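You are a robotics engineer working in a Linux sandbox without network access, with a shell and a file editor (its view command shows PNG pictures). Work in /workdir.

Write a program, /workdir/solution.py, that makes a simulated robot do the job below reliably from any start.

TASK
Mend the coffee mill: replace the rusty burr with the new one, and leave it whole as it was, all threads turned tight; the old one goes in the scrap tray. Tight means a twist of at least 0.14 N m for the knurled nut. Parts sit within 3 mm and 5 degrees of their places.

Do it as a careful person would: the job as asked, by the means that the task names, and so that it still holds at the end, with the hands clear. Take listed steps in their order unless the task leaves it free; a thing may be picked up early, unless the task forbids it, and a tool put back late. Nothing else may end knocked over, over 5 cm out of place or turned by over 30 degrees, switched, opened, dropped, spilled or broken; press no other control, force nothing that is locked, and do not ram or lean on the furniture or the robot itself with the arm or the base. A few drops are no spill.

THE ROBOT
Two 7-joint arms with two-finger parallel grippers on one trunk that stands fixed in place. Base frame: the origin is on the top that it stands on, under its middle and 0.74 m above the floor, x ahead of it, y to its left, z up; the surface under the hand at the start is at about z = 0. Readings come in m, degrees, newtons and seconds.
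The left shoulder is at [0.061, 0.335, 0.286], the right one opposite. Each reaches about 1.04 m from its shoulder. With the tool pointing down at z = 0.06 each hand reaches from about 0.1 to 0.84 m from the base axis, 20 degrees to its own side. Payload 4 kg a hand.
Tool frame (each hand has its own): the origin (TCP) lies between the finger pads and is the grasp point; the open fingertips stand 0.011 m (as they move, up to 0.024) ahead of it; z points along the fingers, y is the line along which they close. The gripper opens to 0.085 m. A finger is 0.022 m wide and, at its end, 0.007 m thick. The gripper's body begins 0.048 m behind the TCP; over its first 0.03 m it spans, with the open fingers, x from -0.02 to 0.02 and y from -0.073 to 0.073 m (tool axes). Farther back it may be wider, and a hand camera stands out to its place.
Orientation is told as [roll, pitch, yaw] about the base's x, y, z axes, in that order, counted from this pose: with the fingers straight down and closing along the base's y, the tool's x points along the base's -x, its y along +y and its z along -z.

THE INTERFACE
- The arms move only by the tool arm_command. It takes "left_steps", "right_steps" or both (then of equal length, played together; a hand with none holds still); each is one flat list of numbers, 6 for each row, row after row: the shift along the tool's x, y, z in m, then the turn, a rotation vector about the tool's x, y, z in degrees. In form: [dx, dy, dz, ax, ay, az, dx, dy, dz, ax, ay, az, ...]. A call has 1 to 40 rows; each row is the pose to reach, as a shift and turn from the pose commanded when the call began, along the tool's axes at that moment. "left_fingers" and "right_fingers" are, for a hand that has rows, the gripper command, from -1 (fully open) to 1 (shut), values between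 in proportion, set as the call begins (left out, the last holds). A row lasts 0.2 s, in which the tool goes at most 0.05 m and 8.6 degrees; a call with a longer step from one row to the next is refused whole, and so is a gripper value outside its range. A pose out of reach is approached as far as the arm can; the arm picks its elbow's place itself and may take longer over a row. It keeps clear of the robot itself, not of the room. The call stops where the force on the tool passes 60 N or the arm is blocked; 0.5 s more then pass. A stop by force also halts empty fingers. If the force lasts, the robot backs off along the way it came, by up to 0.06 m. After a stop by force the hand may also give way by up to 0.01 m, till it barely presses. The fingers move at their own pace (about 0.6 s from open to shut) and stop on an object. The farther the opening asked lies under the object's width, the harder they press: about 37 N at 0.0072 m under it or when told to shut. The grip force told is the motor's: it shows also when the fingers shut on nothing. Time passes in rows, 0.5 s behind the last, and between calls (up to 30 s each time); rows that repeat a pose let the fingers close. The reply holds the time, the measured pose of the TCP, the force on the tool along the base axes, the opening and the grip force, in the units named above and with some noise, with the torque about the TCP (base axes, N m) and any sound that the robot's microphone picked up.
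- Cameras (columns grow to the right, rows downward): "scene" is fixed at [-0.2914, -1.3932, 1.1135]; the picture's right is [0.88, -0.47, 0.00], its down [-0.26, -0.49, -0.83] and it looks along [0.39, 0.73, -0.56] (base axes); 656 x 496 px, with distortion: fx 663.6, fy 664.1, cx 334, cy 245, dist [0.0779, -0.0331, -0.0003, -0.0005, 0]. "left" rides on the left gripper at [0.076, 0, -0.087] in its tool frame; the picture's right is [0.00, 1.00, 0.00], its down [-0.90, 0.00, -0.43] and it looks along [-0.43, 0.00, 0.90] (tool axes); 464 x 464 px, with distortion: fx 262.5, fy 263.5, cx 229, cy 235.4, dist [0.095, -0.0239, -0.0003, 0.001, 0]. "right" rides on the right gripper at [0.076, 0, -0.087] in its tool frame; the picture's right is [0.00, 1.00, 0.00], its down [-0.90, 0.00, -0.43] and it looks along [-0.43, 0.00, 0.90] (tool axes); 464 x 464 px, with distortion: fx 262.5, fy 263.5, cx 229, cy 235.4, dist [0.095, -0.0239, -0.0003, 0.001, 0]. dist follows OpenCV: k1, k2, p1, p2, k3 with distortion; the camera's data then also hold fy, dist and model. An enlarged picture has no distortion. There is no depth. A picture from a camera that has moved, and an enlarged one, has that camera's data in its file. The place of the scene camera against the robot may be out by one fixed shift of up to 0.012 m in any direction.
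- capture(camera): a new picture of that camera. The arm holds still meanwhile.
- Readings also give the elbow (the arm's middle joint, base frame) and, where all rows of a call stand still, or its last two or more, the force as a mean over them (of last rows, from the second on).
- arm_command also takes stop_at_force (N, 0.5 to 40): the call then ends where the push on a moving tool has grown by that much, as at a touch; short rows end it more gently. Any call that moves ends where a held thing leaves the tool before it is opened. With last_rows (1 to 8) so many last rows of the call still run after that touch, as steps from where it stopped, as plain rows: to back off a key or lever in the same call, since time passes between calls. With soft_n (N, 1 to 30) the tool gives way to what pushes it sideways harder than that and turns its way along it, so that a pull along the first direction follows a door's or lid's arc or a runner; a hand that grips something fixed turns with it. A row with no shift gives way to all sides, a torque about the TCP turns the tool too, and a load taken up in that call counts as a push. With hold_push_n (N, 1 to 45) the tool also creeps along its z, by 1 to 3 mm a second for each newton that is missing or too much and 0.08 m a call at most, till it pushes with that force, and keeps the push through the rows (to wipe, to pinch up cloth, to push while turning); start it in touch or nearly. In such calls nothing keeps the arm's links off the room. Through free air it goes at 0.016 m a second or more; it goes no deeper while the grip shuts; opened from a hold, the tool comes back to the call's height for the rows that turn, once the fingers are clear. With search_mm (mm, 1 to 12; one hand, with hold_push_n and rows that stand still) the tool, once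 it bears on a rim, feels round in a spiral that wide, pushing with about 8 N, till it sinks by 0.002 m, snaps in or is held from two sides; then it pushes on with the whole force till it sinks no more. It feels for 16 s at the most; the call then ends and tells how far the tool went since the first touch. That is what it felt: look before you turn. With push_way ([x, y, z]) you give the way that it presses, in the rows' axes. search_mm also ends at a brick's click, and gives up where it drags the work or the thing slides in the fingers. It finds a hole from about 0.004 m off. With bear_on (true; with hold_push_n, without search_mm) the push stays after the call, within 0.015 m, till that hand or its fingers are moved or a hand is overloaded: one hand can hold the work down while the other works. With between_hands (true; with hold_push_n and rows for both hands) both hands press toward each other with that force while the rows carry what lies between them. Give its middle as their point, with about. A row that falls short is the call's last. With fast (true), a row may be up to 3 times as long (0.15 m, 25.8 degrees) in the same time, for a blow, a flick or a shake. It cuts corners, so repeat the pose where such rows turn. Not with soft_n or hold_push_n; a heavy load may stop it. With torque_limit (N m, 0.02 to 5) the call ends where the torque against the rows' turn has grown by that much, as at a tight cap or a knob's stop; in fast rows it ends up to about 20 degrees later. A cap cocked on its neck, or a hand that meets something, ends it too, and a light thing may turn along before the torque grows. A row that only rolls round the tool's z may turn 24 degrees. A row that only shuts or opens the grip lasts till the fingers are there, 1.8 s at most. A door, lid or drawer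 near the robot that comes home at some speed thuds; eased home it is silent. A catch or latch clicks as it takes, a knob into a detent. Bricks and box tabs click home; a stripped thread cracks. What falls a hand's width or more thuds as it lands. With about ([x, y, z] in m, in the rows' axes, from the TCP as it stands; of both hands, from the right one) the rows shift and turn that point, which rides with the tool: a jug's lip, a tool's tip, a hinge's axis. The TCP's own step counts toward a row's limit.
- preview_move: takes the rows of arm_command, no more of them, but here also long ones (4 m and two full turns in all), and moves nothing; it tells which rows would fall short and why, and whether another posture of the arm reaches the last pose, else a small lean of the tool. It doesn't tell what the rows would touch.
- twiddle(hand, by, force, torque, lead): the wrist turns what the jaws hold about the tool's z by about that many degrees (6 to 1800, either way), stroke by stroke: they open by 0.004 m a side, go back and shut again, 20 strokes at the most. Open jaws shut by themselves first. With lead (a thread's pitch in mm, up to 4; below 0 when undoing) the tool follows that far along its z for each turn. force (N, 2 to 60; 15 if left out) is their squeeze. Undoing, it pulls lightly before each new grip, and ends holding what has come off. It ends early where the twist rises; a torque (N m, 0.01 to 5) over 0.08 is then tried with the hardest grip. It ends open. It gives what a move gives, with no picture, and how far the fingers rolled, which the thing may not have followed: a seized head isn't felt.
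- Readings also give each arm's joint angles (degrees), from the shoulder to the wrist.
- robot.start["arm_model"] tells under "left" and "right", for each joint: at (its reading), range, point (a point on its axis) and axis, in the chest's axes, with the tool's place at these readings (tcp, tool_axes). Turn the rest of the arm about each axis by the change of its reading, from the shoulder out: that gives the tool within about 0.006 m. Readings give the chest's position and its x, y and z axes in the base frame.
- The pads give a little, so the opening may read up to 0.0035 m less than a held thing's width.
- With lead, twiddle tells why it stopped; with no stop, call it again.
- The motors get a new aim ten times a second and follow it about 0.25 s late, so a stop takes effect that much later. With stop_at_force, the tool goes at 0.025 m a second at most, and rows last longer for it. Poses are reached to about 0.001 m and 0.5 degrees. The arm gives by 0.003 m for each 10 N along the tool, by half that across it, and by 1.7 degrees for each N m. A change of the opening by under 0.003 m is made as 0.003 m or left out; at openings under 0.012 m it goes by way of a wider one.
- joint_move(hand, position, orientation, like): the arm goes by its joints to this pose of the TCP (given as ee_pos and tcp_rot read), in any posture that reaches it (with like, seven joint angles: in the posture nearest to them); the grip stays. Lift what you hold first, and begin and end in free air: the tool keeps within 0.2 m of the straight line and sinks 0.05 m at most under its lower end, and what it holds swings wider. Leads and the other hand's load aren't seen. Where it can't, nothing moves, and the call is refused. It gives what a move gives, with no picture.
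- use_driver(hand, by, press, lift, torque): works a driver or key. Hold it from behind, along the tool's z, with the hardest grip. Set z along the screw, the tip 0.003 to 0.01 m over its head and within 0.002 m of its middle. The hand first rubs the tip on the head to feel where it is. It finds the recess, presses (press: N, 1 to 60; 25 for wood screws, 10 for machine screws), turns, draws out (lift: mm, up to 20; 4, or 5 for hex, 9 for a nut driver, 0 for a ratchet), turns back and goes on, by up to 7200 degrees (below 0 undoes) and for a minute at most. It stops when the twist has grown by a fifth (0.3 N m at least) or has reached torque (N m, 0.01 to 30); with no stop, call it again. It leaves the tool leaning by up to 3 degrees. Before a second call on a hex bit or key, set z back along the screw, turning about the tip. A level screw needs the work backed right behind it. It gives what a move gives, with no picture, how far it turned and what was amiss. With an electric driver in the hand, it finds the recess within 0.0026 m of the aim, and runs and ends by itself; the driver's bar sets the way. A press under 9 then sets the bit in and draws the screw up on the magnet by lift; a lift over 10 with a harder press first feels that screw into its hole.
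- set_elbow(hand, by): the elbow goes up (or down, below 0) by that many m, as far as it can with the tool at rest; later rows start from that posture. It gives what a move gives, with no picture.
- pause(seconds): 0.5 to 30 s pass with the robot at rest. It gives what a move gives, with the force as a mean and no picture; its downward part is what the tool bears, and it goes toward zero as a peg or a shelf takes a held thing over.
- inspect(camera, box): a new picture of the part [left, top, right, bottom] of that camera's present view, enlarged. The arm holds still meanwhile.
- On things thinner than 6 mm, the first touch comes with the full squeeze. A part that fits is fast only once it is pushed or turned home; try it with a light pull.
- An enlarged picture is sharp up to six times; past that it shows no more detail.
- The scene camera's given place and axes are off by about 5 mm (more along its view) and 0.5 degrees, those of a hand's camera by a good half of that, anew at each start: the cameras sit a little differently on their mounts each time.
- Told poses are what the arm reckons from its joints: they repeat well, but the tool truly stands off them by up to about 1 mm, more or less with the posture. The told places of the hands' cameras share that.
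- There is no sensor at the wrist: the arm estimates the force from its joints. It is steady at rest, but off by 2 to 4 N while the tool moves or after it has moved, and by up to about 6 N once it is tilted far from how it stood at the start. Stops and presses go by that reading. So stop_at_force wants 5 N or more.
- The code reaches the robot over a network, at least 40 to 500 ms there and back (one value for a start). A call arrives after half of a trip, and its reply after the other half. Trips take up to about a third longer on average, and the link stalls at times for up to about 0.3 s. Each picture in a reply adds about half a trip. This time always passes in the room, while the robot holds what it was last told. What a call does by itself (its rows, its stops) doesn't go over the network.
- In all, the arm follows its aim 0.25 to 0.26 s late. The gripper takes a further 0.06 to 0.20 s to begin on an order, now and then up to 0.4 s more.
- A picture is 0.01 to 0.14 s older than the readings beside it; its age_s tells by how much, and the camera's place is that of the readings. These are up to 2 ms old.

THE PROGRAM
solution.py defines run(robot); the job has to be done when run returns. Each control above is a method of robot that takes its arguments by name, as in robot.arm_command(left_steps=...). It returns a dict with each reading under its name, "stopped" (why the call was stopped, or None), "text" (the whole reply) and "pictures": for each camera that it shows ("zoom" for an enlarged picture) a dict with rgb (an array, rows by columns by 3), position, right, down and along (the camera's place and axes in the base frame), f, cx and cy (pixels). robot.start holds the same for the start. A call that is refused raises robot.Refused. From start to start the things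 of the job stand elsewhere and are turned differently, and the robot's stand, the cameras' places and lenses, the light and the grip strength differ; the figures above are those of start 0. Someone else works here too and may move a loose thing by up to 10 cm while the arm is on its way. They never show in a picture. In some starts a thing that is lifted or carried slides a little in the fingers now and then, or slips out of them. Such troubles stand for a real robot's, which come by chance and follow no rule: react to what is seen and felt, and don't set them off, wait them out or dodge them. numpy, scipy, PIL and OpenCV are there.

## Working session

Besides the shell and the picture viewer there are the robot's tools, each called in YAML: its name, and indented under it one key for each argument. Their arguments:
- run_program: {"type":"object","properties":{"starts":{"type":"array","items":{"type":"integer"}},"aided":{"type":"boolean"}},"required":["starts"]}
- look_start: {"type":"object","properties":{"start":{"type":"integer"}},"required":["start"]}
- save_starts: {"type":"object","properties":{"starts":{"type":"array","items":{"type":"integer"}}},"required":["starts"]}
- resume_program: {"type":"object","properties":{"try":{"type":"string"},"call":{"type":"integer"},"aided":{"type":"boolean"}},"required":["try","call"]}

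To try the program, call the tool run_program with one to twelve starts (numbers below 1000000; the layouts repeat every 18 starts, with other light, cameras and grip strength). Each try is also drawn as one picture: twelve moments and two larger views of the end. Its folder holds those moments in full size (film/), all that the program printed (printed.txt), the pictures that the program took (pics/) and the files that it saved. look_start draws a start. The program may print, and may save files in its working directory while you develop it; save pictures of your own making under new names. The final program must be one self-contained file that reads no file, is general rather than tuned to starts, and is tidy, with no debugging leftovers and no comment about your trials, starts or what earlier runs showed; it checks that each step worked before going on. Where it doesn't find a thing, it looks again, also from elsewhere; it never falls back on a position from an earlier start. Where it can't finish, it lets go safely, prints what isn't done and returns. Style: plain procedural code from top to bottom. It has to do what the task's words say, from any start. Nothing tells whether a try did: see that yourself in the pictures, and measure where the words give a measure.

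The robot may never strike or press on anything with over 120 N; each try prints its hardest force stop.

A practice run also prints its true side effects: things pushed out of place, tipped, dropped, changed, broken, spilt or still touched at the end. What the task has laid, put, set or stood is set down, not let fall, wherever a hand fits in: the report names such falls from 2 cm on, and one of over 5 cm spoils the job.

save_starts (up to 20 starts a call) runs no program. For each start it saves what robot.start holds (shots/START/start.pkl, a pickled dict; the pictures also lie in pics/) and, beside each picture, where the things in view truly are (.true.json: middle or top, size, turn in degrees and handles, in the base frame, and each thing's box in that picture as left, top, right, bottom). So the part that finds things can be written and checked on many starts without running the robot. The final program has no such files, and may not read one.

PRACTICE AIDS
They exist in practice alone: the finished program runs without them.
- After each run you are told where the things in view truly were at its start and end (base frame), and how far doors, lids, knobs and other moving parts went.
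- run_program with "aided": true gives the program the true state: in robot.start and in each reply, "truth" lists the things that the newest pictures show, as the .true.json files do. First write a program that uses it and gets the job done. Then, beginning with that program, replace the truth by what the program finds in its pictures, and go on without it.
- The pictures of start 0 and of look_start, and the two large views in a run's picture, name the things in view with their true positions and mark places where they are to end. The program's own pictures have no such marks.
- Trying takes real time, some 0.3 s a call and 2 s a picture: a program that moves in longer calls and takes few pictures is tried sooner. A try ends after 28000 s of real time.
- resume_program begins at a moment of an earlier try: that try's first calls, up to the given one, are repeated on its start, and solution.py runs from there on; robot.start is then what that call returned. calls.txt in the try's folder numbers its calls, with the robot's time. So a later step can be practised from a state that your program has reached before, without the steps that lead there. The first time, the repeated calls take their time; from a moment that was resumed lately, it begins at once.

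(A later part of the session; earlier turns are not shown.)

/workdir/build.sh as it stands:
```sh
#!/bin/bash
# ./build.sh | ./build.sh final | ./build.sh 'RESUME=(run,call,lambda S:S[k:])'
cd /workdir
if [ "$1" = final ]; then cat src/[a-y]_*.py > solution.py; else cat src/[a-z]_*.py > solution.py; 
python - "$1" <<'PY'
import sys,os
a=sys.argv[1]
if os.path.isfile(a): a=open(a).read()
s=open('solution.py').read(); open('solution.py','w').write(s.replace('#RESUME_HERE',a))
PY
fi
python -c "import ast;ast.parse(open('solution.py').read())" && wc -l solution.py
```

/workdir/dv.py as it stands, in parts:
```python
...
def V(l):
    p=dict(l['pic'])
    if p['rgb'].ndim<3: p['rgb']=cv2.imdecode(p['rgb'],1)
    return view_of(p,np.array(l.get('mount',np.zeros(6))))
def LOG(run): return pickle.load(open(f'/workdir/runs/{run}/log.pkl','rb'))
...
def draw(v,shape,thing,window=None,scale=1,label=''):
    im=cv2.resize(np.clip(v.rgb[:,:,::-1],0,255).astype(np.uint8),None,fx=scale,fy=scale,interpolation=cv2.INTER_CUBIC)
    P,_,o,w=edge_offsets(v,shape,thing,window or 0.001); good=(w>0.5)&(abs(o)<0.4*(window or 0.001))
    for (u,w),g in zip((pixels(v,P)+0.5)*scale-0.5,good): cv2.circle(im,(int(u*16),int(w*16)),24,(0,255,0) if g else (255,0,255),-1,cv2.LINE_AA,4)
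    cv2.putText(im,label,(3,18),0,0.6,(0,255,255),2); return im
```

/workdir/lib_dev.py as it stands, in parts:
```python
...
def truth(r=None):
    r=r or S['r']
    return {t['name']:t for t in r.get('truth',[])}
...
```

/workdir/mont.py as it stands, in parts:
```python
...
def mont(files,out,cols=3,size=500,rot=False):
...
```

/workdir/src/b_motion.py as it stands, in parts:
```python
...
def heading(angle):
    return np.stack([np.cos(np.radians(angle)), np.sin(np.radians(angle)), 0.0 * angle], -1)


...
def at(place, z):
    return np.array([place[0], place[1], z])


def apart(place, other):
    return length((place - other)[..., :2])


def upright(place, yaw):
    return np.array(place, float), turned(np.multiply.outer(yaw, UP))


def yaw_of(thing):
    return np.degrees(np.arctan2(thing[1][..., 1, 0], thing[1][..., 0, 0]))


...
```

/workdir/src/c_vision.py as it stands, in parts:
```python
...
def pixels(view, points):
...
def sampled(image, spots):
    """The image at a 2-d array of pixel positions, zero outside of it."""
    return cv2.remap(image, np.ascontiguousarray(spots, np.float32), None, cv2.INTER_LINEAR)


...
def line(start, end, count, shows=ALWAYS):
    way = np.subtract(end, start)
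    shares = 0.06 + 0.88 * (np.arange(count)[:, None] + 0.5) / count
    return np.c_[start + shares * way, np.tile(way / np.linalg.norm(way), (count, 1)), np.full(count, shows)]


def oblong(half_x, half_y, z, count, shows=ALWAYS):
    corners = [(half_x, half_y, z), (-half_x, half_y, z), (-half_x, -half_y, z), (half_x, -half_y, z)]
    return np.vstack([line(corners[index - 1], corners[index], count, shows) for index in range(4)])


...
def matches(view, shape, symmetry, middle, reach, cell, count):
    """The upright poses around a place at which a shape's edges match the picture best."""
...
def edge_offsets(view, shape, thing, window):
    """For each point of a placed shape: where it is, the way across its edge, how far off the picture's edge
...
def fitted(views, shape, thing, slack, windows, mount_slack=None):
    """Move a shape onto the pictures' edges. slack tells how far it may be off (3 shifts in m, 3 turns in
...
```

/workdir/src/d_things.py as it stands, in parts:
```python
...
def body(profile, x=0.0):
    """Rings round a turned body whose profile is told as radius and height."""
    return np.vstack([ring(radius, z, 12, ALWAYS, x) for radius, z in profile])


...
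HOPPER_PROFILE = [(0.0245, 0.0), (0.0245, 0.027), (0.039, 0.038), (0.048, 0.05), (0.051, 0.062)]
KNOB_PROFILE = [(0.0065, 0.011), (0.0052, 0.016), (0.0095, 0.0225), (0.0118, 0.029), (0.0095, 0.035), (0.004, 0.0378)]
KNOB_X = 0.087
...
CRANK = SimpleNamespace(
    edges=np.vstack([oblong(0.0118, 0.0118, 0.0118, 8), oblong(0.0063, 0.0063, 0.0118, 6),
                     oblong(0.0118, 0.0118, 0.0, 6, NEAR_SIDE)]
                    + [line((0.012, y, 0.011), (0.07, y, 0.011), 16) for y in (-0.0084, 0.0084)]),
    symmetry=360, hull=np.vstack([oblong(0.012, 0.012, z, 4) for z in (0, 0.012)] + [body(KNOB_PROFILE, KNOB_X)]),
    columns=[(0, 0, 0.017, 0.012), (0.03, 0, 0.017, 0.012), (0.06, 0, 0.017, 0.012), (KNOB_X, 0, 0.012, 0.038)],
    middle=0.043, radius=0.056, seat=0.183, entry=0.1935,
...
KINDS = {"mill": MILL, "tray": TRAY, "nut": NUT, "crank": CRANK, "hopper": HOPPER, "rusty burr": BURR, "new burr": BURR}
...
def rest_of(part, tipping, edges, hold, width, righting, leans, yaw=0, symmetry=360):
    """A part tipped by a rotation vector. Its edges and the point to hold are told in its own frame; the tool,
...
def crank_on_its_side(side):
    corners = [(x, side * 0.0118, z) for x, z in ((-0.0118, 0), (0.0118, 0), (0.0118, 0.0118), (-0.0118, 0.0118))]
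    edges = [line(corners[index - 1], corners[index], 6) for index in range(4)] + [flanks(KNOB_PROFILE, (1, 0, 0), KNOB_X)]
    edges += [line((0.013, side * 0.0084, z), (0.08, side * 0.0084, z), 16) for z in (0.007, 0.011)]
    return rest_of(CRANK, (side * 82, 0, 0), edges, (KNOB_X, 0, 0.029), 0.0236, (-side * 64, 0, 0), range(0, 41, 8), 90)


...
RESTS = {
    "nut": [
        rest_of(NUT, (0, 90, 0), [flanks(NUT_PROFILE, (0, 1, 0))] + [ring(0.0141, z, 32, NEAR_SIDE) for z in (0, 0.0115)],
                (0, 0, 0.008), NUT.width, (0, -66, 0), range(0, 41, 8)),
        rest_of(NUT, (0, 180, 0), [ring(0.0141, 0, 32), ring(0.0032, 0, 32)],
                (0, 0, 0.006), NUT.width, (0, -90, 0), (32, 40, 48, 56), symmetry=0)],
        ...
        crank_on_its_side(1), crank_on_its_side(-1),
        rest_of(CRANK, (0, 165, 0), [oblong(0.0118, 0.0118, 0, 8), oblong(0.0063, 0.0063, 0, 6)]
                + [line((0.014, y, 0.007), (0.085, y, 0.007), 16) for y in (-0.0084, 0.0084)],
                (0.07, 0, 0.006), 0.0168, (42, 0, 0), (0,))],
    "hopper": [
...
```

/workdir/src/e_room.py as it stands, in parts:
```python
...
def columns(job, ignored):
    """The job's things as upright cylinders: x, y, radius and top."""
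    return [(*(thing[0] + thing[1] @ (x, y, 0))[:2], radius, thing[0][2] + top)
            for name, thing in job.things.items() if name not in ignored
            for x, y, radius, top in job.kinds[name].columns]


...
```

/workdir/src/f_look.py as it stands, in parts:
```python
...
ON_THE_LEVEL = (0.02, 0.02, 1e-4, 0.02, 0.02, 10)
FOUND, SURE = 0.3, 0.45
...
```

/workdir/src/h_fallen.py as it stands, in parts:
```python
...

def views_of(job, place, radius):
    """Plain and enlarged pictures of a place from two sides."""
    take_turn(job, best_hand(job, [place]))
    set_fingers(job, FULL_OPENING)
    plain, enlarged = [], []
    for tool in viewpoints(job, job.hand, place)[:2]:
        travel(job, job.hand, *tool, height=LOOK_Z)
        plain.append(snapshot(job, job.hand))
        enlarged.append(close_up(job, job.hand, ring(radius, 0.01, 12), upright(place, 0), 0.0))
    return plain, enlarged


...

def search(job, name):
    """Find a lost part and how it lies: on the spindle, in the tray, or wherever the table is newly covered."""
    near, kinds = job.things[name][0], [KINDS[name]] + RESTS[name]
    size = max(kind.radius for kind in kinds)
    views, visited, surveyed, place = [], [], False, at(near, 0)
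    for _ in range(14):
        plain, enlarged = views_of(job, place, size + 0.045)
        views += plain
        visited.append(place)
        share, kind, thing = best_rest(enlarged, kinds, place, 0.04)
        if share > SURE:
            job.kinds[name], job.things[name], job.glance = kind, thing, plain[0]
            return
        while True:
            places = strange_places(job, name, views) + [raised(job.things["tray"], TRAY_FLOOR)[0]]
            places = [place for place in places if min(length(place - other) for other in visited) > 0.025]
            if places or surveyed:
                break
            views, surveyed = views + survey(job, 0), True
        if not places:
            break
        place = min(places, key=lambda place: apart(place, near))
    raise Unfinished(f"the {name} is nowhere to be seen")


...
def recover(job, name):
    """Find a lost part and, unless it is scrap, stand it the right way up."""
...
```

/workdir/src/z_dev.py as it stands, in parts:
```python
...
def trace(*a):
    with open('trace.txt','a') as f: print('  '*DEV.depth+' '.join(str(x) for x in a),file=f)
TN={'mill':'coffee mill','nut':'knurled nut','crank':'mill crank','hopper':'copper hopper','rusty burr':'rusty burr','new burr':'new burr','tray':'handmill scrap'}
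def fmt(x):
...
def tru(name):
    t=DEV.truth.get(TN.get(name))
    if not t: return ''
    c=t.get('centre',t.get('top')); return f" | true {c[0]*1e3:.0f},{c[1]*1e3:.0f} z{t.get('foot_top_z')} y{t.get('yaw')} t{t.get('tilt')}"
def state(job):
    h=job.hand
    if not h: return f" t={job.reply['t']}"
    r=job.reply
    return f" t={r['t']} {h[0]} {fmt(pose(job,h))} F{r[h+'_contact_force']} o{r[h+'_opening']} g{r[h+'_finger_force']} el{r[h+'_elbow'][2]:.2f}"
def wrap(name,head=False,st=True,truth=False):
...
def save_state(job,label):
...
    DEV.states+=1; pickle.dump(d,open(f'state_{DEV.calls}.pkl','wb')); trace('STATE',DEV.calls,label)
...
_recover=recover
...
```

```bash
cd /workdir && cat src/k_job.py src/z_dev.py; cat dv.py; cat t7.py; cat my/exp1.py
```

```text
# ---------------------------------------------------------------- the job

def take_off(job, name):
    if name not in job.mounted:
        return
    if name == "nut":
        undo_nut(job)
    else:
        grasp(job, name)
    lift(job)
    park(job)


def tray_places(job):
    """Poses for the rusty burr in the middle of the tray."""
    places, axes = turns_of(raised(job.things["tray"], TRAY_FLOOR), 0)
    return places - job.kinds["rusty burr"].middle * axes[..., 0], axes


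def scrap_rusty_burr(job):
    if "tray" in supports(job, job.things["rusty burr"][0]):
        return
    grasp(job, "rusty burr", tray_places(job))
    lift(job)
    for _ in range(TRIES):
        carry(job, raised(best_of(job, tray_places(job))[1], CARRY_HEIGHT))
        if find(job, "tray"):
            return set_down(job, best_of(job, tray_places(job))[1])
    raise Unfinished("the tray does not stay in its place")


def put_back(job, name):
    kind = KINDS[name]
    symmetry = {"nut": 0, "new burr": 90}.get(name, 360)
    grasp(job, name, turns_of(seat_of(job, name), symmetry))
    lift(job)
    put_on(job, symmetry, kind.seat + THREAD_PITCH * THREAD_TURNS * (name == "nut"))
    if name == "nut":
        job.twist = do_up_nut(job)
        return
    if name == "crank":
        roll(job, wrapped(yaw_of(seat_of(job, name)) - yaw_of(held_pose(job))))
    release(job, kind.seat)
    find(job, name)


def check_mill(job):
    """Look the whole mill over from above."""
    travel(job, job.hand, *viewpoints(job, job.hand, job.things["mill"][0])[0], height=LOOK_Z)
    find(job, "mill")


def stand_back(job):
    travel(job, job.hand, *survey_pose(job.hand, *SURVEY[-1]))


STEPS = ([("find the things", find_things)]
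         + [(f"take off the {name}", take_off, name) for name in ("nut", "crank", "hopper")]
         + [("put the rusty burr in the scrap tray", scrap_rusty_burr)]
         + [(f"put on the {name}", put_back, name) for name in ("new burr", "hopper", "crank", "nut")]
         + [("check the mill", check_mill), ("take the hand away", stand_back)])


def new_job(robot):
    job = SimpleNamespace(robot=robot, reply=robot.start, hand=None, held=None, grip=None, gaps=None, things={},
                          kinds=dict(KINDS), mounted={"nut", "crank", "hopper", "rusty burr"}, nut_turns=0.0,
                          calibrated=set(), eyes={}, overviews=[])
    for hand in HANDS:
        job.eyes[hand] = seen_from(pose(job, hand), view_of(robot.start["pictures"][hand], np.zeros(6)))
    return job


def do_step(job, step, *arguments):
    """Do a step; whenever a part gets lost, find it, stand it up and begin the step anew."""
    lost = None
    for _ in range(TRIES):
        try:
            if lost:
                recover(job, lost)
            return step(job, *arguments)
        except Lost as loss:
            lost = str(loss)
            if job.held or lost not in RESTS:
                break
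            print(f"The {lost} has slipped away; looking for it.")
    raise Unfinished(f"the {lost} is lost")


def run(robot):
    job = new_job(robot)
    for index, (_, step, *arguments) in enumerate(STEPS):
        try:
            do_step(job, step, *arguments)
        except (Unfinished, robot.Refused) as trouble:
            print(f"Stopped: {trouble}. Not done: {'; '.join(step[0] for step in STEPS[index:])}.")
            return
    print(f"The mill is mended; its nut took a twist of {job.twist:.2f} N m.")


# ---------------------------------------------------------------- dev
import pickle, traceback, time
DEV=SimpleNamespace(depth=0,truth={},job=None,log=[],last=None,tag='',calls=0,states=0)
def trace(*a):
    with open('trace.txt','a') as f: print('  '*DEV.depth+' '.join(str(x) for x in a),file=f)
TN={'mill':'coffee mill','nut':'knurled nut','crank':'mill crank','hopper':'copper hopper','rusty burr':'rusty burr','new burr':'new burr','tray':'handmill scrap'}
def fmt(x):
    if isinstance(x,tuple) and len(x)==2 and isinstance(x[1],np.ndarray) and x[1].shape==(3,3):
        if x[1][2,2]<0:
            y,l=yaw_and_lean(x[1]); return f"T({x[0][0]*1e3:.1f},{x[0][1]*1e3:.1f},{x[0][2]*1e3:.1f} y{y:.0f} l{np.linalg.norm(l):.1f})"
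        return f"P({x[0][0]*1e3:.1f},{x[0][1]*1e3:.1f},{x[0][2]*1e3:.1f} y{yaw_of(x):.1f} t{tilt_of(x):.1f})"
    if isinstance(x,(tuple,list)): return '['+' '.join(fmt(y) for y in x)+']'
    if isinstance(x,np.ndarray): return str(np.round(x,3).tolist()) if x.size<8 else 'arr'
    if isinstance(x,(float,np.floating)): return f"{x:.4f}"
    if isinstance(x,SimpleNamespace): return ''
    return str(x)[:110]
def tru(name):
    t=DEV.truth.get(TN.get(name))
    if not t: return ''
    c=t.get('centre',t.get('top')); return f" | true {c[0]*1e3:.0f},{c[1]*1e3:.0f} z{t.get('foot_top_z')} y{t.get('yaw')} t{t.get('tilt')}"
def state(job):
    h=job.hand
    if not h: return f" t={job.reply['t']}"
    r=job.reply
    return f" t={r['t']} {h[0]} {fmt(pose(job,h))} F{r[h+'_contact_force']} o{r[h+'_opening']} g{r[h+'_finger_force']} el{r[h+'_elbow'][2]:.2f}"
def wrap(name,head=False,st=True,truth=False):
    f=globals()[name]
    def g(*a,**k):
        if head: trace('>',name,fmt(a[1:])); DEV.depth+=1
        if name in('closer_look','height_of','check_hold','calibrate'): DEV.tag=(name,)+tuple(x for x in a[1:] if isinstance(x,str))
        try: r=f(*a,**k)
        except Exception as e:
            if not isinstance(e,Unfinished) and not hasattr(e,'shown'): e.shown=1; trace(traceback.format_exc())
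            trace('!',name,repr(e)); raise
        finally:
            if head: DEV.depth-=1
        job=DEV.job
        nm=[x for x in a[1:] if isinstance(x,str) and x in TN]+[job.held or ('mill' if name=='calibrate' else 'nut')]
        trace('<' if head else '.',name,'' if head else fmt(a[1:]),'->',fmt(r),state(job) if st else '',tru(nm[0]) if truth else '')
        return r
    globals()[name]=g
for n in ('find_things','take_off','scrap_rusty_burr','put_back','check_mill','grasp','put_on','park','identify','do_up_nut','undo_nut'): wrap(n,True)
for n in ('lower','feel_in','stroke','mean_twist','release','travel'): wrap(n)
for n in ('closer_look','height_of','calibrate','check_hold'): wrap(n,st=False,truth=True)
wrap('best_of',st=False); wrap('carry')
_fitted=fitted
def fitted(views,shape,thing,slack,windows,mount_slack=None):
    r=_fitted(views,shape,thing,slack,windows,mount_slack)
    if DEV.tag and DEV.tag[0] in('check_hold','calibrate'): trace('  fit',fmt(r),np.round(rotvec_of(r[0][1]),1),np.round(views[0].mount*[1e3,1e3,1e3,1,1,1],1) if mount_slack else '')
    return r
_play=play
def play(job,hand,path,gap=None,**o):
    r=_play(job,hand,path,gap,**o)
    if r: trace('  stop:',r[:150])
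    return r
class Spy:
    def __init__(s,robot): s.r=robot; s.start=robot.start; s.Refused=robot.Refused
    def __getattr__(s,n):
        def call(**k):
            DEV.calls+=1; r=getattr(s.r,n)(**k)
            for key in r:
                if 'sound' in key or 'heard' in key: trace('  SOUND',key,r[key])
            if r.get('pictures'):
                T={t['name']:t for t in r.get('truth',[])}; DEV.truth.update(T); job=DEV.job; h=k['camera']
                p=dict(list(r['pictures'].values())[0]); p['rgb']=cv2.imencode('.png',np.asarray(p['rgb'],np.uint8))[1]
                DEV.log.append(dict(n=len(DEV.log),call=n,tag=DEV.tag,hand=h,pic=p,pose=pose(job,h),opening=job.reply[h+'_opening'],mount=job.eyes[h].mount.copy(),truth={a:b for a,b in T.items() if a in TN.values()},things=dict(job.things),held=job.held,grip=job.grip,mounted=set(job.mounted),t=job.reply['t']))
                trace(f'  #{len(DEV.log)-1}',n)
            return r
        return call
_pose=pose
def pose(job,hand):
    DEV.job=job; return _pose(job,hand)
def recover(job):
    name,last,job.held=job.held,held_pose(job),None
    trace('SLIP',name,fmt(last),state(job),job.reply['stopped'])
    DEV.tag=('recover',name)
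    snapshot(job,job.hand)
    set_fingers(job,0.085)
    place,axes=pose(job,job.hand)
    if place[2]<LOOK_Z: move(job,job.hand,at(place,LOOK_Z),eased(job.hand,at(place,LOOK_Z),axes))
    snapshot(job,job.hand)
    DEV.truth.pop(TN[name],None)
    for tool in viewpoints(job,job.hand,last[0]):
        travel(job,job.hand,*tool,height=LOOK_Z); snapshot(job,job.hand)
    if TN[name] not in DEV.truth: survey(job,0)
    if TN[name] not in DEV.truth: print('  from',fmt(last)); raise Unfinished('gone')
    t=DEV.truth[TN[name]]; print('  from',fmt(last),'to',t['centre'],t['foot_top_z'],'tilt',t['tilt'])
    DEV.tag=('rest',name)
    for tool in viewpoints(job,job.hand,np.array(t['centre'])):
        travel(job,job.hand,*tool,height=LOOK_Z); snapshot(job,job.hand); close_up(job,job.hand,ring(0.03 if name=='nut' else 0.075,0,12),upright(t['centre'],0),0)
    if t['tilt']>6: raise Unfinished('lying')
    z=t['foot_top_z'][0]; off=0.044*(name=='crank')
    if z>0.05:
        job.mounted.add(name); job.things[name]=upright(at(job.things['mill'][0],z+0.003*(name=='crank')),t['yaw'])
    else:
        job.mounted.discard(name); job.things[name]=upright(at(np.array(t['centre'])-off*heading(t['yaw']),z),t['yaw'])
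def save_state(job,label):
    d={k:v for k,v in vars(job).items() if k not in('robot','reply','overviews','kinds','glance')}
    DEV.states+=1; pickle.dump(d,open(f'state_{DEV.calls}.pkl','wb')); trace('STATE',DEV.calls,label)
_do_step=do_step
def do_step(job,step,*a):
    save_state(job,(step.__name__,a)); return _do_step(job,step,*a)
_recover=recover
def recover(job):
    save_state(job,'recover'); return _recover(job)
import os
RESUME=None
#RESUME_HERE
if RESUME:
    def new_job(robot):
        job=SimpleNamespace(**pickle.load(open(f'/workdir/{RESUME[0]}/state_{RESUME[1]}.pkl','rb')),robot=robot,reply=robot.start,overviews=[],kinds=dict(KINDS)); job.nut_turns=getattr(job,'nut_turns',0)
        DEV.calls=RESUME[1]; DEV.job=job
        if 'left_ee_pos' not in job.reply: DEV.calls+=1; job.reply=robot.r.pause(seconds=0.5)
        return job
    STEPS=RESUME[2](STEPS)
_run=run
def run(robot):
    t0=time.process_time()
    try: _run(Spy(robot))
    finally:
        pickle.dump(DEV.log,open('log.pkl','wb')); trace('cpu',time.process_time()-t0)
import sys,glob,pickle
src=''.join(open(f).read() for f in sorted(glob.glob('/workdir/src/[a-y]_*.py')))
exec(compile(src,'sol','exec'))
from data import *
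import mont
def V(l):
    p=dict(l['pic'])
    if p['rgb'].ndim<3: p['rgb']=cv2.imdecode(p['rgb'],1)
    return view_of(p,np.array(l.get('mount',np.zeros(6))))
def LOG(run): return pickle.load(open(f'/workdir/runs/{run}/log.pkl','rb'))
def img(l,label=None):
    im=np.ascontiguousarray(V(l).rgb[:,:,::-1].astype(np.uint8)); cv2.putText(im,label or f"#{l.get('n')}",(3,20),0,0.7,(0,255,255),2); return im
def draw(v,shape,thing,window=None,scale=1,label=''):
    im=cv2.resize(np.clip(v.rgb[:,:,::-1],0,255).astype(np.uint8),None,fx=scale,fy=scale,interpolation=cv2.INTER_CUBIC)
    P,_,o,w=edge_offsets(v,shape,thing,window or 0.001); good=(w>0.5)&(abs(o)<0.4*(window or 0.001))
    for (u,w),g in zip((pixels(v,P)+0.5)*scale-0.5,good): cv2.circle(im,(int(u*16),int(w*16)),24,(0,255,0) if g else (255,0,255),-1,cv2.LINE_AA,4)
    cv2.putText(im,label,(3,18),0,0.6,(0,255,255),2); return im
from dv import *
import time
cases=[('023_start12','crank'),('024_start5','nut'),('024_start5','new burr')]
ims=[]
for run,name in cases:
    L=[l for l in LOG(run) if l['tag']==('rest',name) and l['call']=='inspect']
    vs=[V(l) for l in L[:2]]; t=[v for k,v in L[0]['truth'].items() if name.split()[-1] in k and (name!='new burr' or k==name)][0]; place=at(t['centre'],0)+[0.005,-0.005,0]
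    t0=time.time(); F=[best_rest(vs,[k],place,0.02) for k in [KINDS[name]]+RESTS[name]]
    print(name,t['centre'],[(round(f[0],2),np.round(f[2][0],3).tolist(),round(yaw_of(f[2]))) for f in F],time.time()-t0)
    s,k,th=max(F,key=lambda f:f[0]); ims+=[draw(v,k.edges,th,label=name) for v in vs]
mont.mont(ims,'my/a.png',3,460)
def show(job,name,z,lean):
    grasp(job,name); lift(job)
    h=job.hand
    spots=CHART[::3,::3].reshape(-1,3); room=table_room(job,{name})[::3,::3].ravel()
    ok=(room>0.08)&(brink(job)[::3,::3].ravel()<0.2); spots=spots[ok]
    best=(-1,)
    for yaw in range(0,360,15):
        ax=tool_axes(yaw,lean*heading(yaw+90)); T=(spots+z*UP,np.tile(ax,(len(spots),1,1)))
        e=ease(job,h,T,0.15,{name})-1e-4*abs(wrist_turn(h,*T)-180)+0.05*np.minimum(room[ok],0.15); i=e.argmax()
        if e[i]>best[0]: best=(e[i],T[0][i],ax,yaw)
    _,spot,ax,yaw=best; trace('SPOT',best[0],spot,yaw)
    travel(job,h,at(spot,0.36),eased(h,at(spot,0.36),tool_axes(yaw)))
    move(job,h,at(spot,0.25),ax); move(job,h,spot,ax)
    job.held=None; set_fingers(job,0.06); rise(job,0.15); move(job,h,at(spot,0.34),eased(h,at(spot,0.34),tool_axes(yaw)))
    snapshot(job,h); t=DEV.truth[TN[name]]; print(name,t['centre'],t['tilt'],t['yaw'],t['foot_top_z'])
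    DEV.tag=('rest',name)
    for tool in viewpoints(job,h,np.array(t['centre']))[:3]:
        travel(job,h,*tool,height=LOOK_Z); snapshot(job,h); close_up(job,h,ring(0.03 if name=='nut' else 0.075,0,12),upright(t['centre'],0),0)
    job.things[name]=upright(at(t['centre'],0),0); job.kinds[name]=HOPPER
RESUME=('runs/022_start5',161,lambda S:[('a',show,'hopper',0.085,72),('b',show,'nut',0.055,80),('c',show,'new burr',0.06,75)])
```

View /workdir/my/a.png

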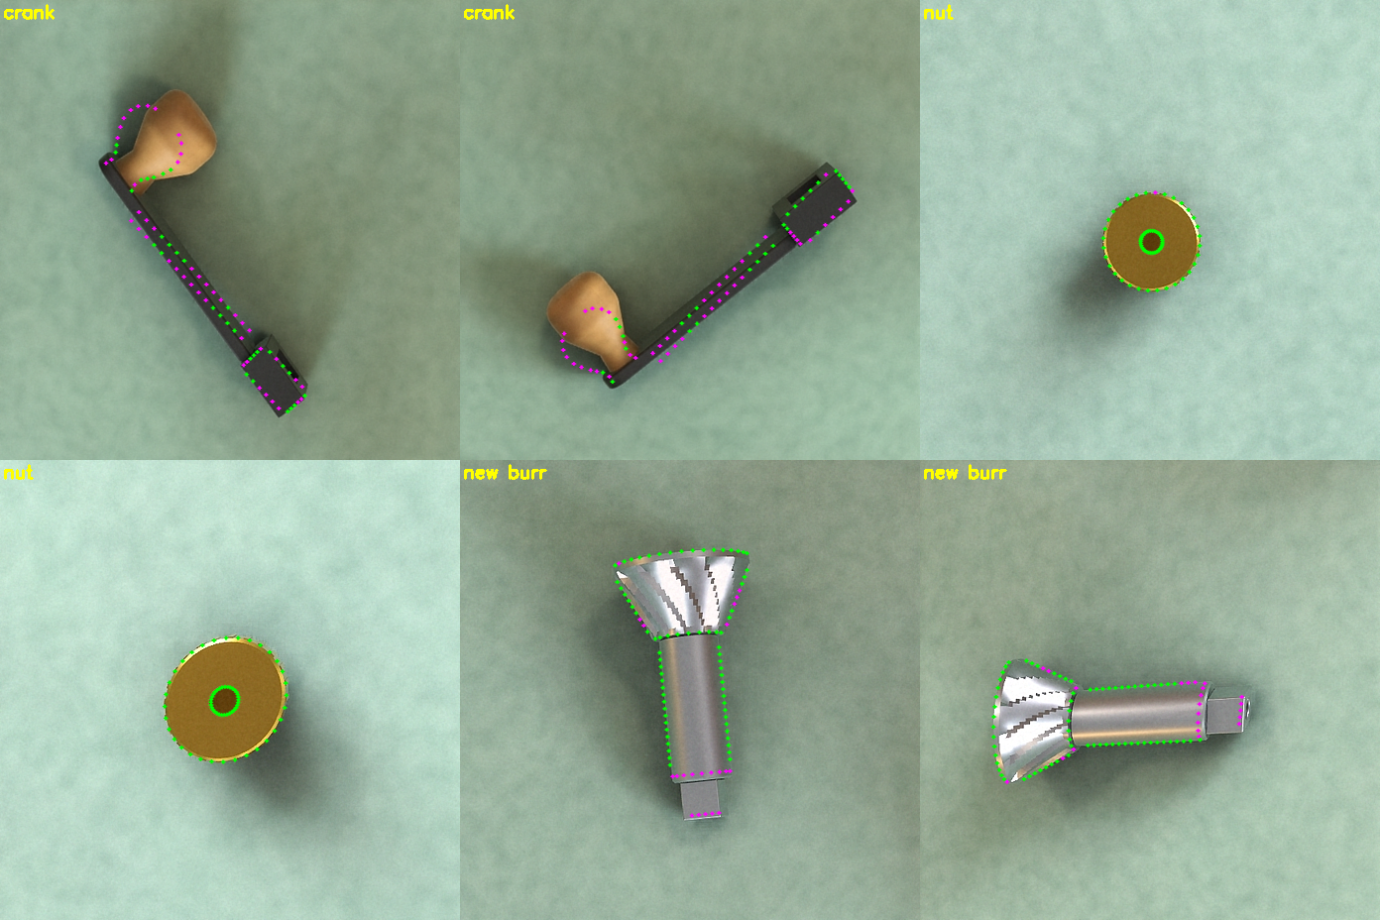

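```bash
cd /workdir && cat mont.py data.py t2.py; ls runs | tail -30; ls runs/024_start5; cat runs/024_start5/printed.txt
```

```text
import sys,cv2,numpy as np,glob,os
def mont(files,out,cols=3,size=500,rot=False):
    ims=[]
    for f in files:
        i=cv2.imread(f) if isinstance(f,str) else f
        if rot: i=np.ascontiguousarray(i[::-1,::-1])
        s=size/max(i.shape[:2]); i=cv2.resize(i,None,fx=s,fy=s,interpolation=cv2.INTER_CUBIC if s>1 else cv2.INTER_AREA)
        c=np.zeros((size,size,3),np.uint8); c[:min(size,i.shape[0]),:min(size,i.shape[1])]=i[:size,:size]
        if isinstance(f,str): cv2.putText(c,os.path.basename(f)[:-4],(3,14),0,0.45,(0,255,255),1)
        ims.append(c)
    while len(ims)%cols: ims.append(np.zeros_like(ims[0]))
    cv2.imwrite(out,np.vstack([np.hstack(ims[i:i+cols]) for i in range(0,len(ims),cols)]))
if __name__=='__main__':
    a=sys.argv[1:]; rot=False
    if a[0]=='-r': rot=True; a=a[1:]
    mont(a[3:],a[0],int(a[1]),int(a[2]),rot)
import pickle,glob,numpy as np
def logs(pats=('018','019','020')):
    out={}
    for p in pats:
        for d in sorted(glob.glob(f'/workdir/runs/{p}_start*')):
            try: out[int(d.split('start')[1])]=pickle.load(open(d+'/log.pkl','rb'))
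            except FileNotFoundError: pass
    return dict(sorted(out.items()))
def bgr(l): return l['pic']['rgb'][:,:,::-1].copy()
from dv import *
import time,os
def jobs():
    if os.path.exists('my/jobs.pkl'): return pickle.load(open('my/jobs.pkl','rb'))
    L=logs(); J={}
    for s in L:
        T=L[s]['T']
        job=SimpleNamespace(things={},mounted={"nut","crank","hopper","rusty burr"},hand=None,gaps=None,held=None,crank_turn=0)
        job.overviews=[V(l) for l in L[s]['log'] if l['tag'] in ('survey','mill','burr','tray')]
        for k,t in (('mill',T['coffee mill']),('tray',T['handmill scrap']),('new burr',T['new burr'])):
            job.things[k]=upright(at(t.get('centre',t.get('top')),0),t['yaw'])
        chart_room(job); job.things.update({n:seat_of(job,n) for n in job.mounted}); job.overviews=[]; job.gaps=job.gaps.astype(np.float32); J[s]=job
    pickle.dump(J,open('my/jobs.pkl','wb')); return J
import dv; dv.pose=lambda job,hand: job.tool
def chart_img(job):
    H=(job.gaps==0).sum(-1); im=cv2.applyColorMap((H*15).astype(np.uint8),cv2.COLORMAP_BONE); im[H==0]=(40,70,40); return cv2.resize(im,None,fx=3,fy=3,interpolation=0)
def px(p): i=(p-CHART[0,0])[:2]/0.01*3+1; return int(i[1]),int(i[0])
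if __name__=='__main__':
  ims=[]
  for s,job in jobs().items():
    job.kinds=dict(KINDS); out=[]; t0=time.time(); im=chart_img(job)
    def take(n,tg=None):
        m,h,g=best_grip(job,n,tg); job.hand=h; job.grip=g; job.held=n; job.tool=raised(joined(job.things[n],g),clear_height(job.things[n][0])); job.mounted.discard(n)
        return f"{n[:3]} {h[0]}{tilt_of(g):.0f} {m*1e3:.0f}"
    def go(th,z,draw=True):
        place,axes=joined((at(th[0],z),th[1]),job.grip); w=low_way(job,(place,eased(job.hand,place,axes)))
        if not w: return 'NOWAY'
        hs=[joined(t,inverse(job.grip))[0] for t in w]
        if draw:
            for p in hs: cv2.circle(im,px(p),2,cv2.applyColorMap(np.array([[min(p[2]/0.3,1)*255]],np.uint8),cv2.COLORMAP_JET)[0,0].tolist(),-1)
        return f"n{len(w)}"
    try:
        for n in ('nut','crank','hopper'):
            o=take(n); m,pk=best_of(job,*parking_places(job,n,job.things['mill'][0])); out.append(o+f" {m*1e3:.0f} "+go(pk,0.15)); job.things[n]=pk
        o=take('rusty burr',tray_places(job)); m,tg=best_of(job,tray_places(job)); out.append(o+' '+go(tg,0.11)); job.things['rusty burr']=tg
        for x,y,r,_ in columns(job,()): cv2.circle(im,px(np.array([x,y,0])),int(r*300),(255,255,255),1)
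        for n,sym in (('new burr',90),('hopper',360),('crank',360),('nut',0)):
            tg=turns_of(seat_of(job,n),sym); o=take(n,tg); m,th=best_of(job,tg); out.append(o+' '+go(th,0.251,n=='new burr')); job.things[n]=th; job.mounted.add(n)
    except Unfinished as e: out.append(repr(e))
    ims.append(np.ascontiguousarray(im[::-1,::-1][70:400,70:420]))
    print(s,*out,f'{time.time()-t0:.0f}s',sep='|')
  mont.mont(ims,'my/a.png',6,300)
018_start5
018_start8
019_start0
019_start1
019_start10
019_start11
019_start13
019_start14
019_start2
019_start3
019_start4
019_start6
019_start7
019_start9
020_start15
020_start16
020_start17
021_start0
021_start5
022_start1
022_start2
022_start3
022_start5
023_start12
023_start3
023_start4
023_start6
023_start7
023_start9
024_start5
calls.txt
film
film.png
log.pkl
pics
printed.txt
solution.py
state_161.pkl
state_182.pkl
state_212.pkl
trace.txt
hopper [0.035, -1.303, -0.702] 66 -77.0 [-0.777, -0.628]
nut [0.26, -0.372, 0.009] 180 109.0 [0.0, 0.018]
new burr [1.022, 0.274, 0.014] 100 125.0 [-0.02, 0.048]
Traceback (most recent call last):
  File "solution.py", line 1363, in run
    try: _run(Spy(robot))
         ~~~~^^^^^^^^^^^^
  File "solution.py", line 1222, in run
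    print(f"The mill is mended; its nut took a twist of {job.twist:.2f} N m.")
                                                         ^^^^^^^^^
AttributeError: 'types.SimpleNamespace' object has no attribute 'twist'
```

```bash
cd /workdir && cat > t8.py <<'E'
from dv import *
L=[l for l in LOG('023_start12') if l['tag']==('rest','crank') and l['call']=='inspect']
vs=[V(l) for l in L]; t=L[0]['truth']['mill crank']; print(t, [v.mount for v in vs])
c=np.array(t['centre']); yaw=t['yaw']
ims=[]
for z in (0.0125,0.021):
  for v in vs:
    cell=0.0002
    x,y=np.meshgrid(np.arange(-0.065,0.065,cell),np.arange(-0.03,0.03,cell))
    P=at(c,z)+x[...,None]*heading(yaw)+y[...,None]*heading(yaw-90)
    im=np.clip(sampled(v.rgb,pixels(v,P))[:,:,::-1]*1.5,0,255).astype(np.uint8).copy()
    for k in range(0,im.shape[1],50): cv2.line(im,(k,0),(k,im.shape[0]),(255,255,0),1) if 0 else [cv2.circle(im,(k,j),1,(0,0,255),-1) for j in range(0,300,50)]
    ims.append(im)
cv2.imwrite('my/a.png',np.hstack([np.vstack(ims[:3]),np.vstack(ims[3:])]))
for v in vs: print(upright(c,yaw)[1].T@(v.position-c))
E
python t8.py
```

```text
{'name': 'mill crank', 'centre': [0.371, -0.447, 0.013], 'size': [0.11, 0.025, 0.038], 'yaw': 18.0, 'tilt': 82, 'foot_top_z': [-0.004, 0.03]} [array([-0.00295301, -0.00028745,  0.003223  ,  0.09432592, -0.13203462,
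       -0.03627594]), array([-0.00295301, -0.00028745,  0.003223  ,  0.09432592, -0.13203462,
       -0.03627594]), array([-0.00295301, -0.00028745,  0.003223  ,  0.09432592, -0.13203462,
       -0.03627594])]
[ 0.02544873 -0.01972973  0.4144    ]
[-0.01805353 -0.02546763  0.414     ]
[0.01948732 0.02405544 0.4136    ]
```

View /workdir/my/a.png

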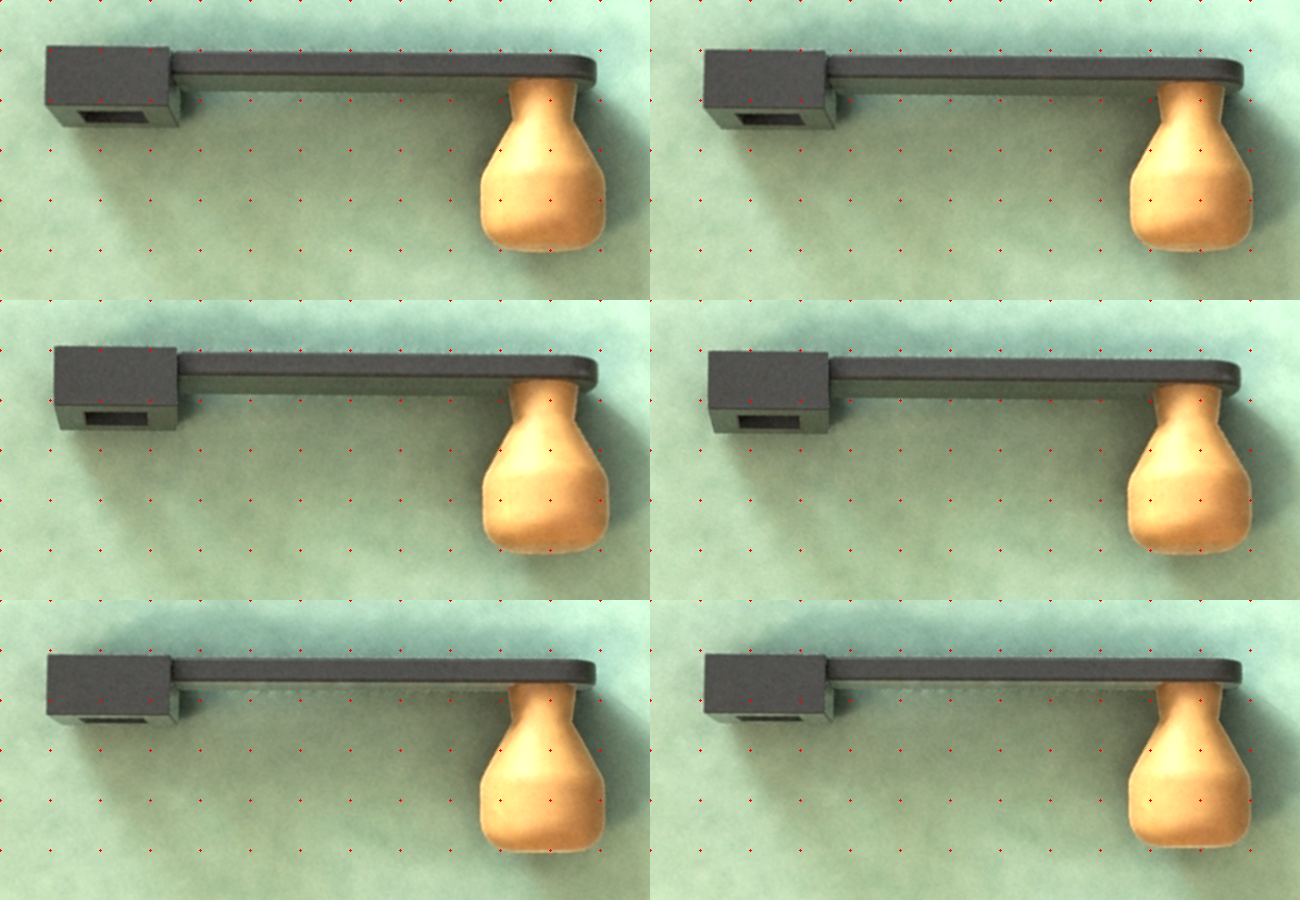

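```bash
cd /workdir && cat > t8.py <<'E'
from dv import *
import itertools
L=[l for r in ('022_start1','022_start2','022_start3','022_start5','023_start12') for l in LOG(r) if l['tag'][:1]==('closer_look',) and l['tag'][-1]=='crank' and l['call']=='inspect' and not l['held']]
print(len(L))
hub=CRANK.edges[:-32]
A=[];B=[]
ims=[]
for l in L:
    v=V(l); th,s=fitted([v],CRANK.edges,l['things']['crank'],ON_THE_LEVEL,(0.003,0.002,0.001))
    cam=th[1].T@(v.position-th[0])
    r=[]
    for y in (-0.0084,0.0084):
        sh=line((0.02,y,0.011),(0.07,y,0.011),16); P,ac,o,w=edge_offsets(v,sh,th,0.002)
        r.append(np.median(o*(ac@th[1][:,1]))+y if w.mean()>.5 else np.nan)
    print(np.round(cam,3),round(s,2),np.round(np.array(r)*1e3,2), round(th[0][2],3)); ims.append(draw(v,CRANK.edges,th))
mont.mont(ims[:12],'my/a.png',4,340)
E
python t8.py
```

```text
14
[-0.076  0.     0.244] 0.9 [-8.4   8.41] 0.183
[-0.075 -0.001  0.181] 0.93 [-8.28  8.24] 0.183
[-0.074 -0.001  0.177] 0.94 [-8.36  8.29] -0.0
[-0.077 -0.001  0.427] 0.87 [-8.42  8.41] 0.0
[-0.074  0.001  0.182] 0.95 [-8.35  8.24] -0.0
[-0.075  0.005  0.177] 0.85 [-8.28  8.25] 0.183
[-0.077  0.002  0.243] 0.76 [-8.41  8.41] 0.183
[-0.075 -0.001  0.18 ] 0.81 [-8.28  8.27] 0.183
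[-0.075  0.001  0.177] 0.81 [-8.26  8.22] -0.0
[-0.078  0.003  0.245] 0.91 [-8.44  8.49] 0.183
[-0.076  0.001  0.181] 0.88 [-8.31  8.33] 0.183
[-0.083 -0.001  0.172] 0.91 [-8.37  8.37] -0.0
[ 0.076 -0.002  0.244] 0.76 [-8.93  8.57] 0.183
[ 0.075 -0.     0.18 ] 0.83 [-8.57  8.61] 0.183
```

View /workdir/my/a.png

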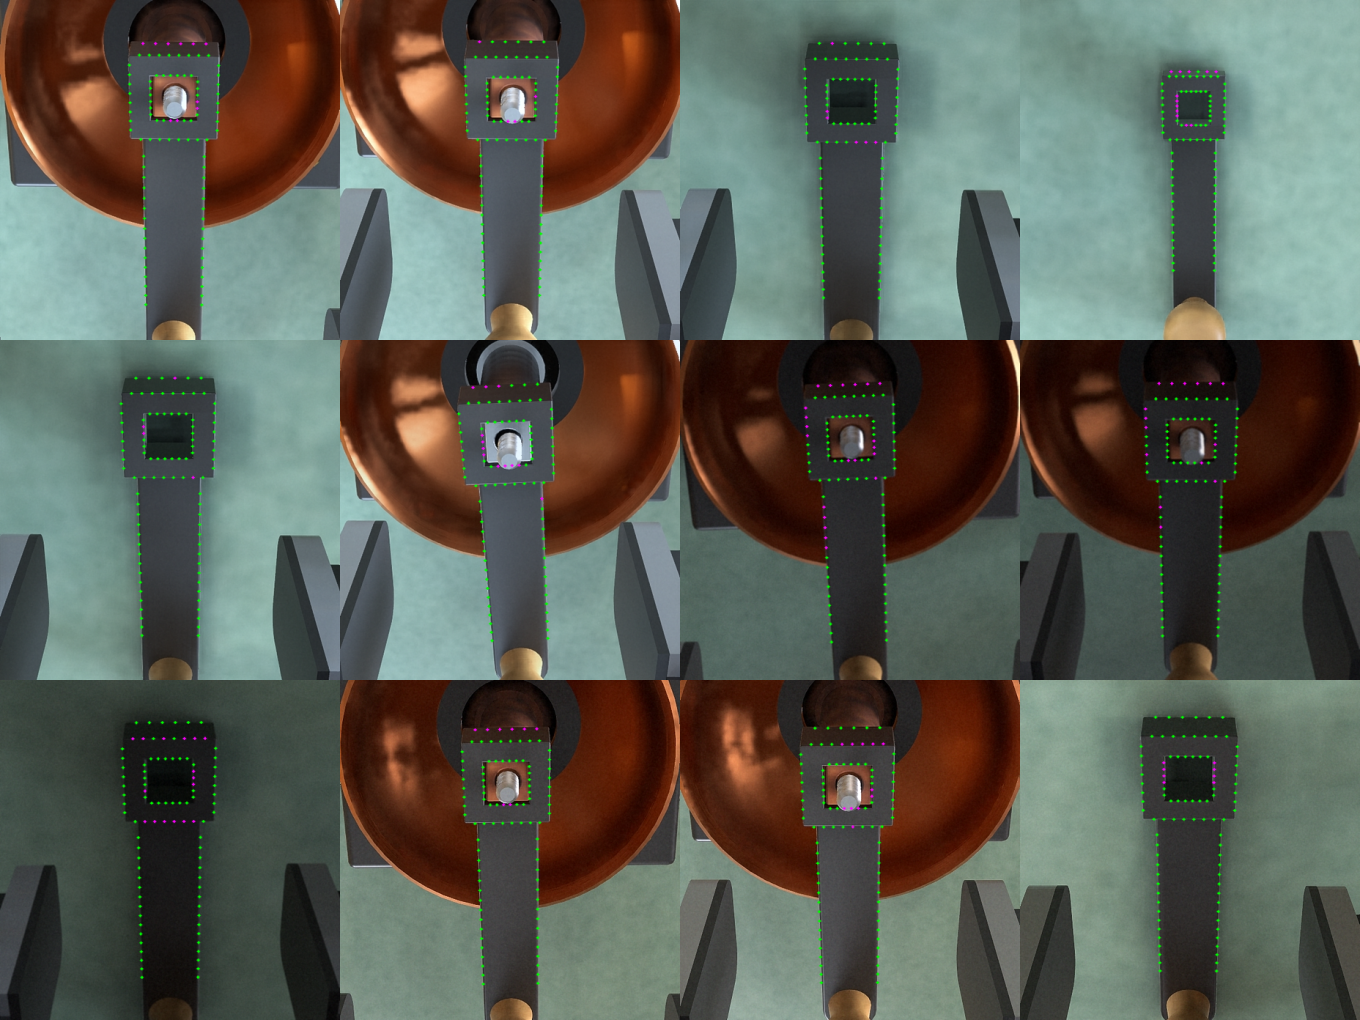

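```bash
cd /workdir && python - <<'E'
import re
def sub(f,a,b,n=1):
    s=open(f).read(); assert a in s,(f,a); open(f,'w').write(s.replace(a,b) if n==0 else s.replace(a,b,n))
f='src/d_things.py'
sub(f,'KNOB_PROFILE = [(0.0065, 0.011), (0.0052, 0.016), (0.0095, 0.0225), (0.0118, 0.029), (0.0095, 0.035), (0.004, 0.0378)]',
 'KNOB_PROFILE = [(0.0066, 0.005), (0.0058, 0.013), (0.0122, 0.0245), (0.0122, 0.034), (0.009, 0.038)]')
sub(f,'[line((0.012, y, 0.011), (0.07, y, 0.011), 16) for y in (-0.0084, 0.0084)]','[line((0.014, y, 0.0045), (0.07, y, 0.0045), 16) for y in (-0.0087, 0.0087)]')
sub(f,'hull=np.vstack([oblong(0.012, 0.012, z, 4) for z in (0, 0.012)] + [body(KNOB_PROFILE, KNOB_X)]),','hull=np.vstack([oblong(0.012, 0.012, z, 4) for z in (0, 0.012)] + [body([(0.009, 0)] + KNOB_PROFILE, KNOB_X)]),')
sub(f,'''    edges += [line((0.013, side * 0.0084, z), (0.08, side * 0.0084, z), 16) for z in (0.007, 0.011)]
    return rest_of(CRANK, (side * 82, 0, 0), edges, (KNOB_X, 0, 0.029), 0.0236,''','''    edges += [line((0.013, side * 0.0087, z), (0.08, side * 0.0087, z), 14) for z in (0, 0.0045)]
    return rest_of(CRANK, (side * 82, 1.4, -side * 1.6), edges, (KNOB_X, 0, 0.029), 0.024,''')
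sub(f,'''rest_of(CRANK, (0, 165, 0), [oblong(0.0118, 0.0118, 0, 8), oblong(0.0063, 0.0063, 0, 6)]
                + [line((0.014, y, 0.007), (0.085, y, 0.007), 16) for y in (-0.0084, 0.0084)],
                (0.07, 0, 0.006), 0.0168, (42, 0, 0), (0,))]''','''rest_of(CRANK, (0, 163.5, 0), [oblong(0.0118, 0.0118, 0, 8), oblong(0.0063, 0.0063, 0, 6)]
                + [line((0.014, y, 0), (0.085, y, 0), 16) for y in (-0.0087, 0.0087)],
                (0.05, 0, 0.002), 0.0174, (42, 0, 0), (0,))]''')
sub(f,'(0.03, 0, 0.017, 0.012), (0.06, 0, 0.017, 0.012)','(0.03, 0, 0.015, 0.005), (0.06, 0, 0.015, 0.005)')

f='src/h_fallen.py'
sub(f,'''def views_of(job, place, radius):''','''def views_of(job, place, radius):''')
sub(f,'''def search(job, name):
    """Find a lost part and how it lies: on the spindle, in the tray, or wherever the table is newly covered."""
    near, kinds = job.things[name][0], [KINDS[name]] + RESTS[name]
''','''def is_on_spindle(job, name):
    """Look whether a lost part sits on the spindle, at whatever height, and keep its pose if so."""
    kind, axis = KINDS[name], job.things["mill"][0]
    plain, views = views_of(job, at(axis, kind.seat + kind.columns[0][3] / 2), kind.radius + kind.middle + 0.02)
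    fits = []
    for z in np.linspace(kind.seat, kind.entry if name != "rusty burr" else kind.seat, 4):
        start = matches(views[0], kind.edges, kind.symmetry, at(axis, z), 0.002, 0.001, 1)[0]
        fits.append(fitted(views, kind.edges, start, (0.001, 0.001, 0.01, 0.02, 0.02, 10), (0.003, 0.0015, 0.001)))
    thing, share = max(fits, key=lambda fit: fit[1])
    if share > SURE:
        job.kinds[name], job.things[name], job.glance = kind, upright(thing[0], yaw_of(thing)), plain[0]
        job.mounted.add(name)
    return share > SURE


def search(job, name):
    """Find a lost part and how it lies: on the spindle, in the tray, or wherever the table is newly covered."""
    near, kinds = job.things[name][0], [KINDS[name]] + RESTS[name]
    if apart(near, job.things["mill"][0]) < 0.05 and is_on_spindle(job, name):
        return
''')
sub(f,'kind.entry if name != "rusty burr" else kind.seat, 4','min(kind.entry, kind.seat + 0.012), 4')

s=open('src/z_dev.py').read()
a=s.index('def recover(job):'); b=s.index('def save_state')
s=s[:a]+s[b:]
s=s.replace('''def recover(job):
    save_state(job,'recover'); return _recover(job)''','''def recover(job,name):
    trace('SLIP',name,fmt(job.things[name]),state(job),job.reply['stopped']); DEV.truth.pop(TN[name],None)
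    print('  from',fmt(job.things[name]),'mill',fmt(job.things['mill']),'t',job.reply['t'],'since grip',round(job.reply['t']-DEV.gript,1),'call',DEV.calls)
    save_state(job,'recover'); return _recover(job,name)
_squeeze=squeeze
def squeeze(job,name):
    r=_squeeze(job,name); DEV.gript=job.reply['t']; return r
DEV.gript=0
_search=search
def search(job,name):
    DEV.tag=('search',name)
    try: _search(job,name)
    finally:
        k=job.kinds[name]; print('  search',name,'upright' if k is KINDS[name] else RESTS[name].index(k),fmt(job.things[name]),tru(name))
_best_rest=best_rest
def best_rest(*a):
    r=_best_rest(*a); trace('best_rest',fmt(a[2]),'->',fmt(r[0]),fmt(r[2])); return r
for n in ('is_on_spindle','turn_over','strange_places'): wrap(n,n!='strange_places')''')
s=s.replace('''if k not in('robot','reply','overviews','kinds','glance')}''','''if k not in('robot','reply','overviews','kinds','glance')}
    d['rests']={n:RESTS[n].index(k) for n,k in job.kinds.items() if k is not KINDS[n]}''')
s=s.replace('''job.nut_turns=getattr(job,'nut_turns',0)''','''job.nut_turns=getattr(job,'nut_turns',0); job.twist=getattr(job,'twist',0)
        job.kinds.update({n:RESTS[n][i] for n,i in getattr(job,'rests',{}).items()})''')
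s=s.replace("RESTS[name].index(k)","[x is k for x in RESTS[name]].index(True)").replace("RESTS[n].index(k)","[x is k for x in RESTS[n]].index(True)")
open('src/z_dev.py','w').write(s)
E
python t7.py; ./build.sh
```

```text
crank [0.371, -0.447, 0.013] [(np.float32(0.33), [0.41, -0.426, 0.0], -158), (np.float32(0.78), [0.373, -0.447, 0.0], 18), (np.float32(0.28), [0.39, -0.437, 0.0], -163), (np.float32(0.26), [0.367, -0.441, 0.0], 14)] 1.8905212879180908
nut [0.26, -0.372, 0.009] [(np.float32(0.39), [0.26, -0.373, 0.0], 0), (np.float32(0.33), [0.257, -0.377, 0.0], -117), (np.float32(0.99), [0.259, -0.373, 0.0], 0)] 0.37891530990600586
new burr [1.022, 0.274, 0.014] [(np.float32(0.27), [1.03, 0.26, 0.0], 62), (np.float32(0.76), [1.024, 0.273, 0.0], -178)] 0.5460107326507568
1552 solution.py
```

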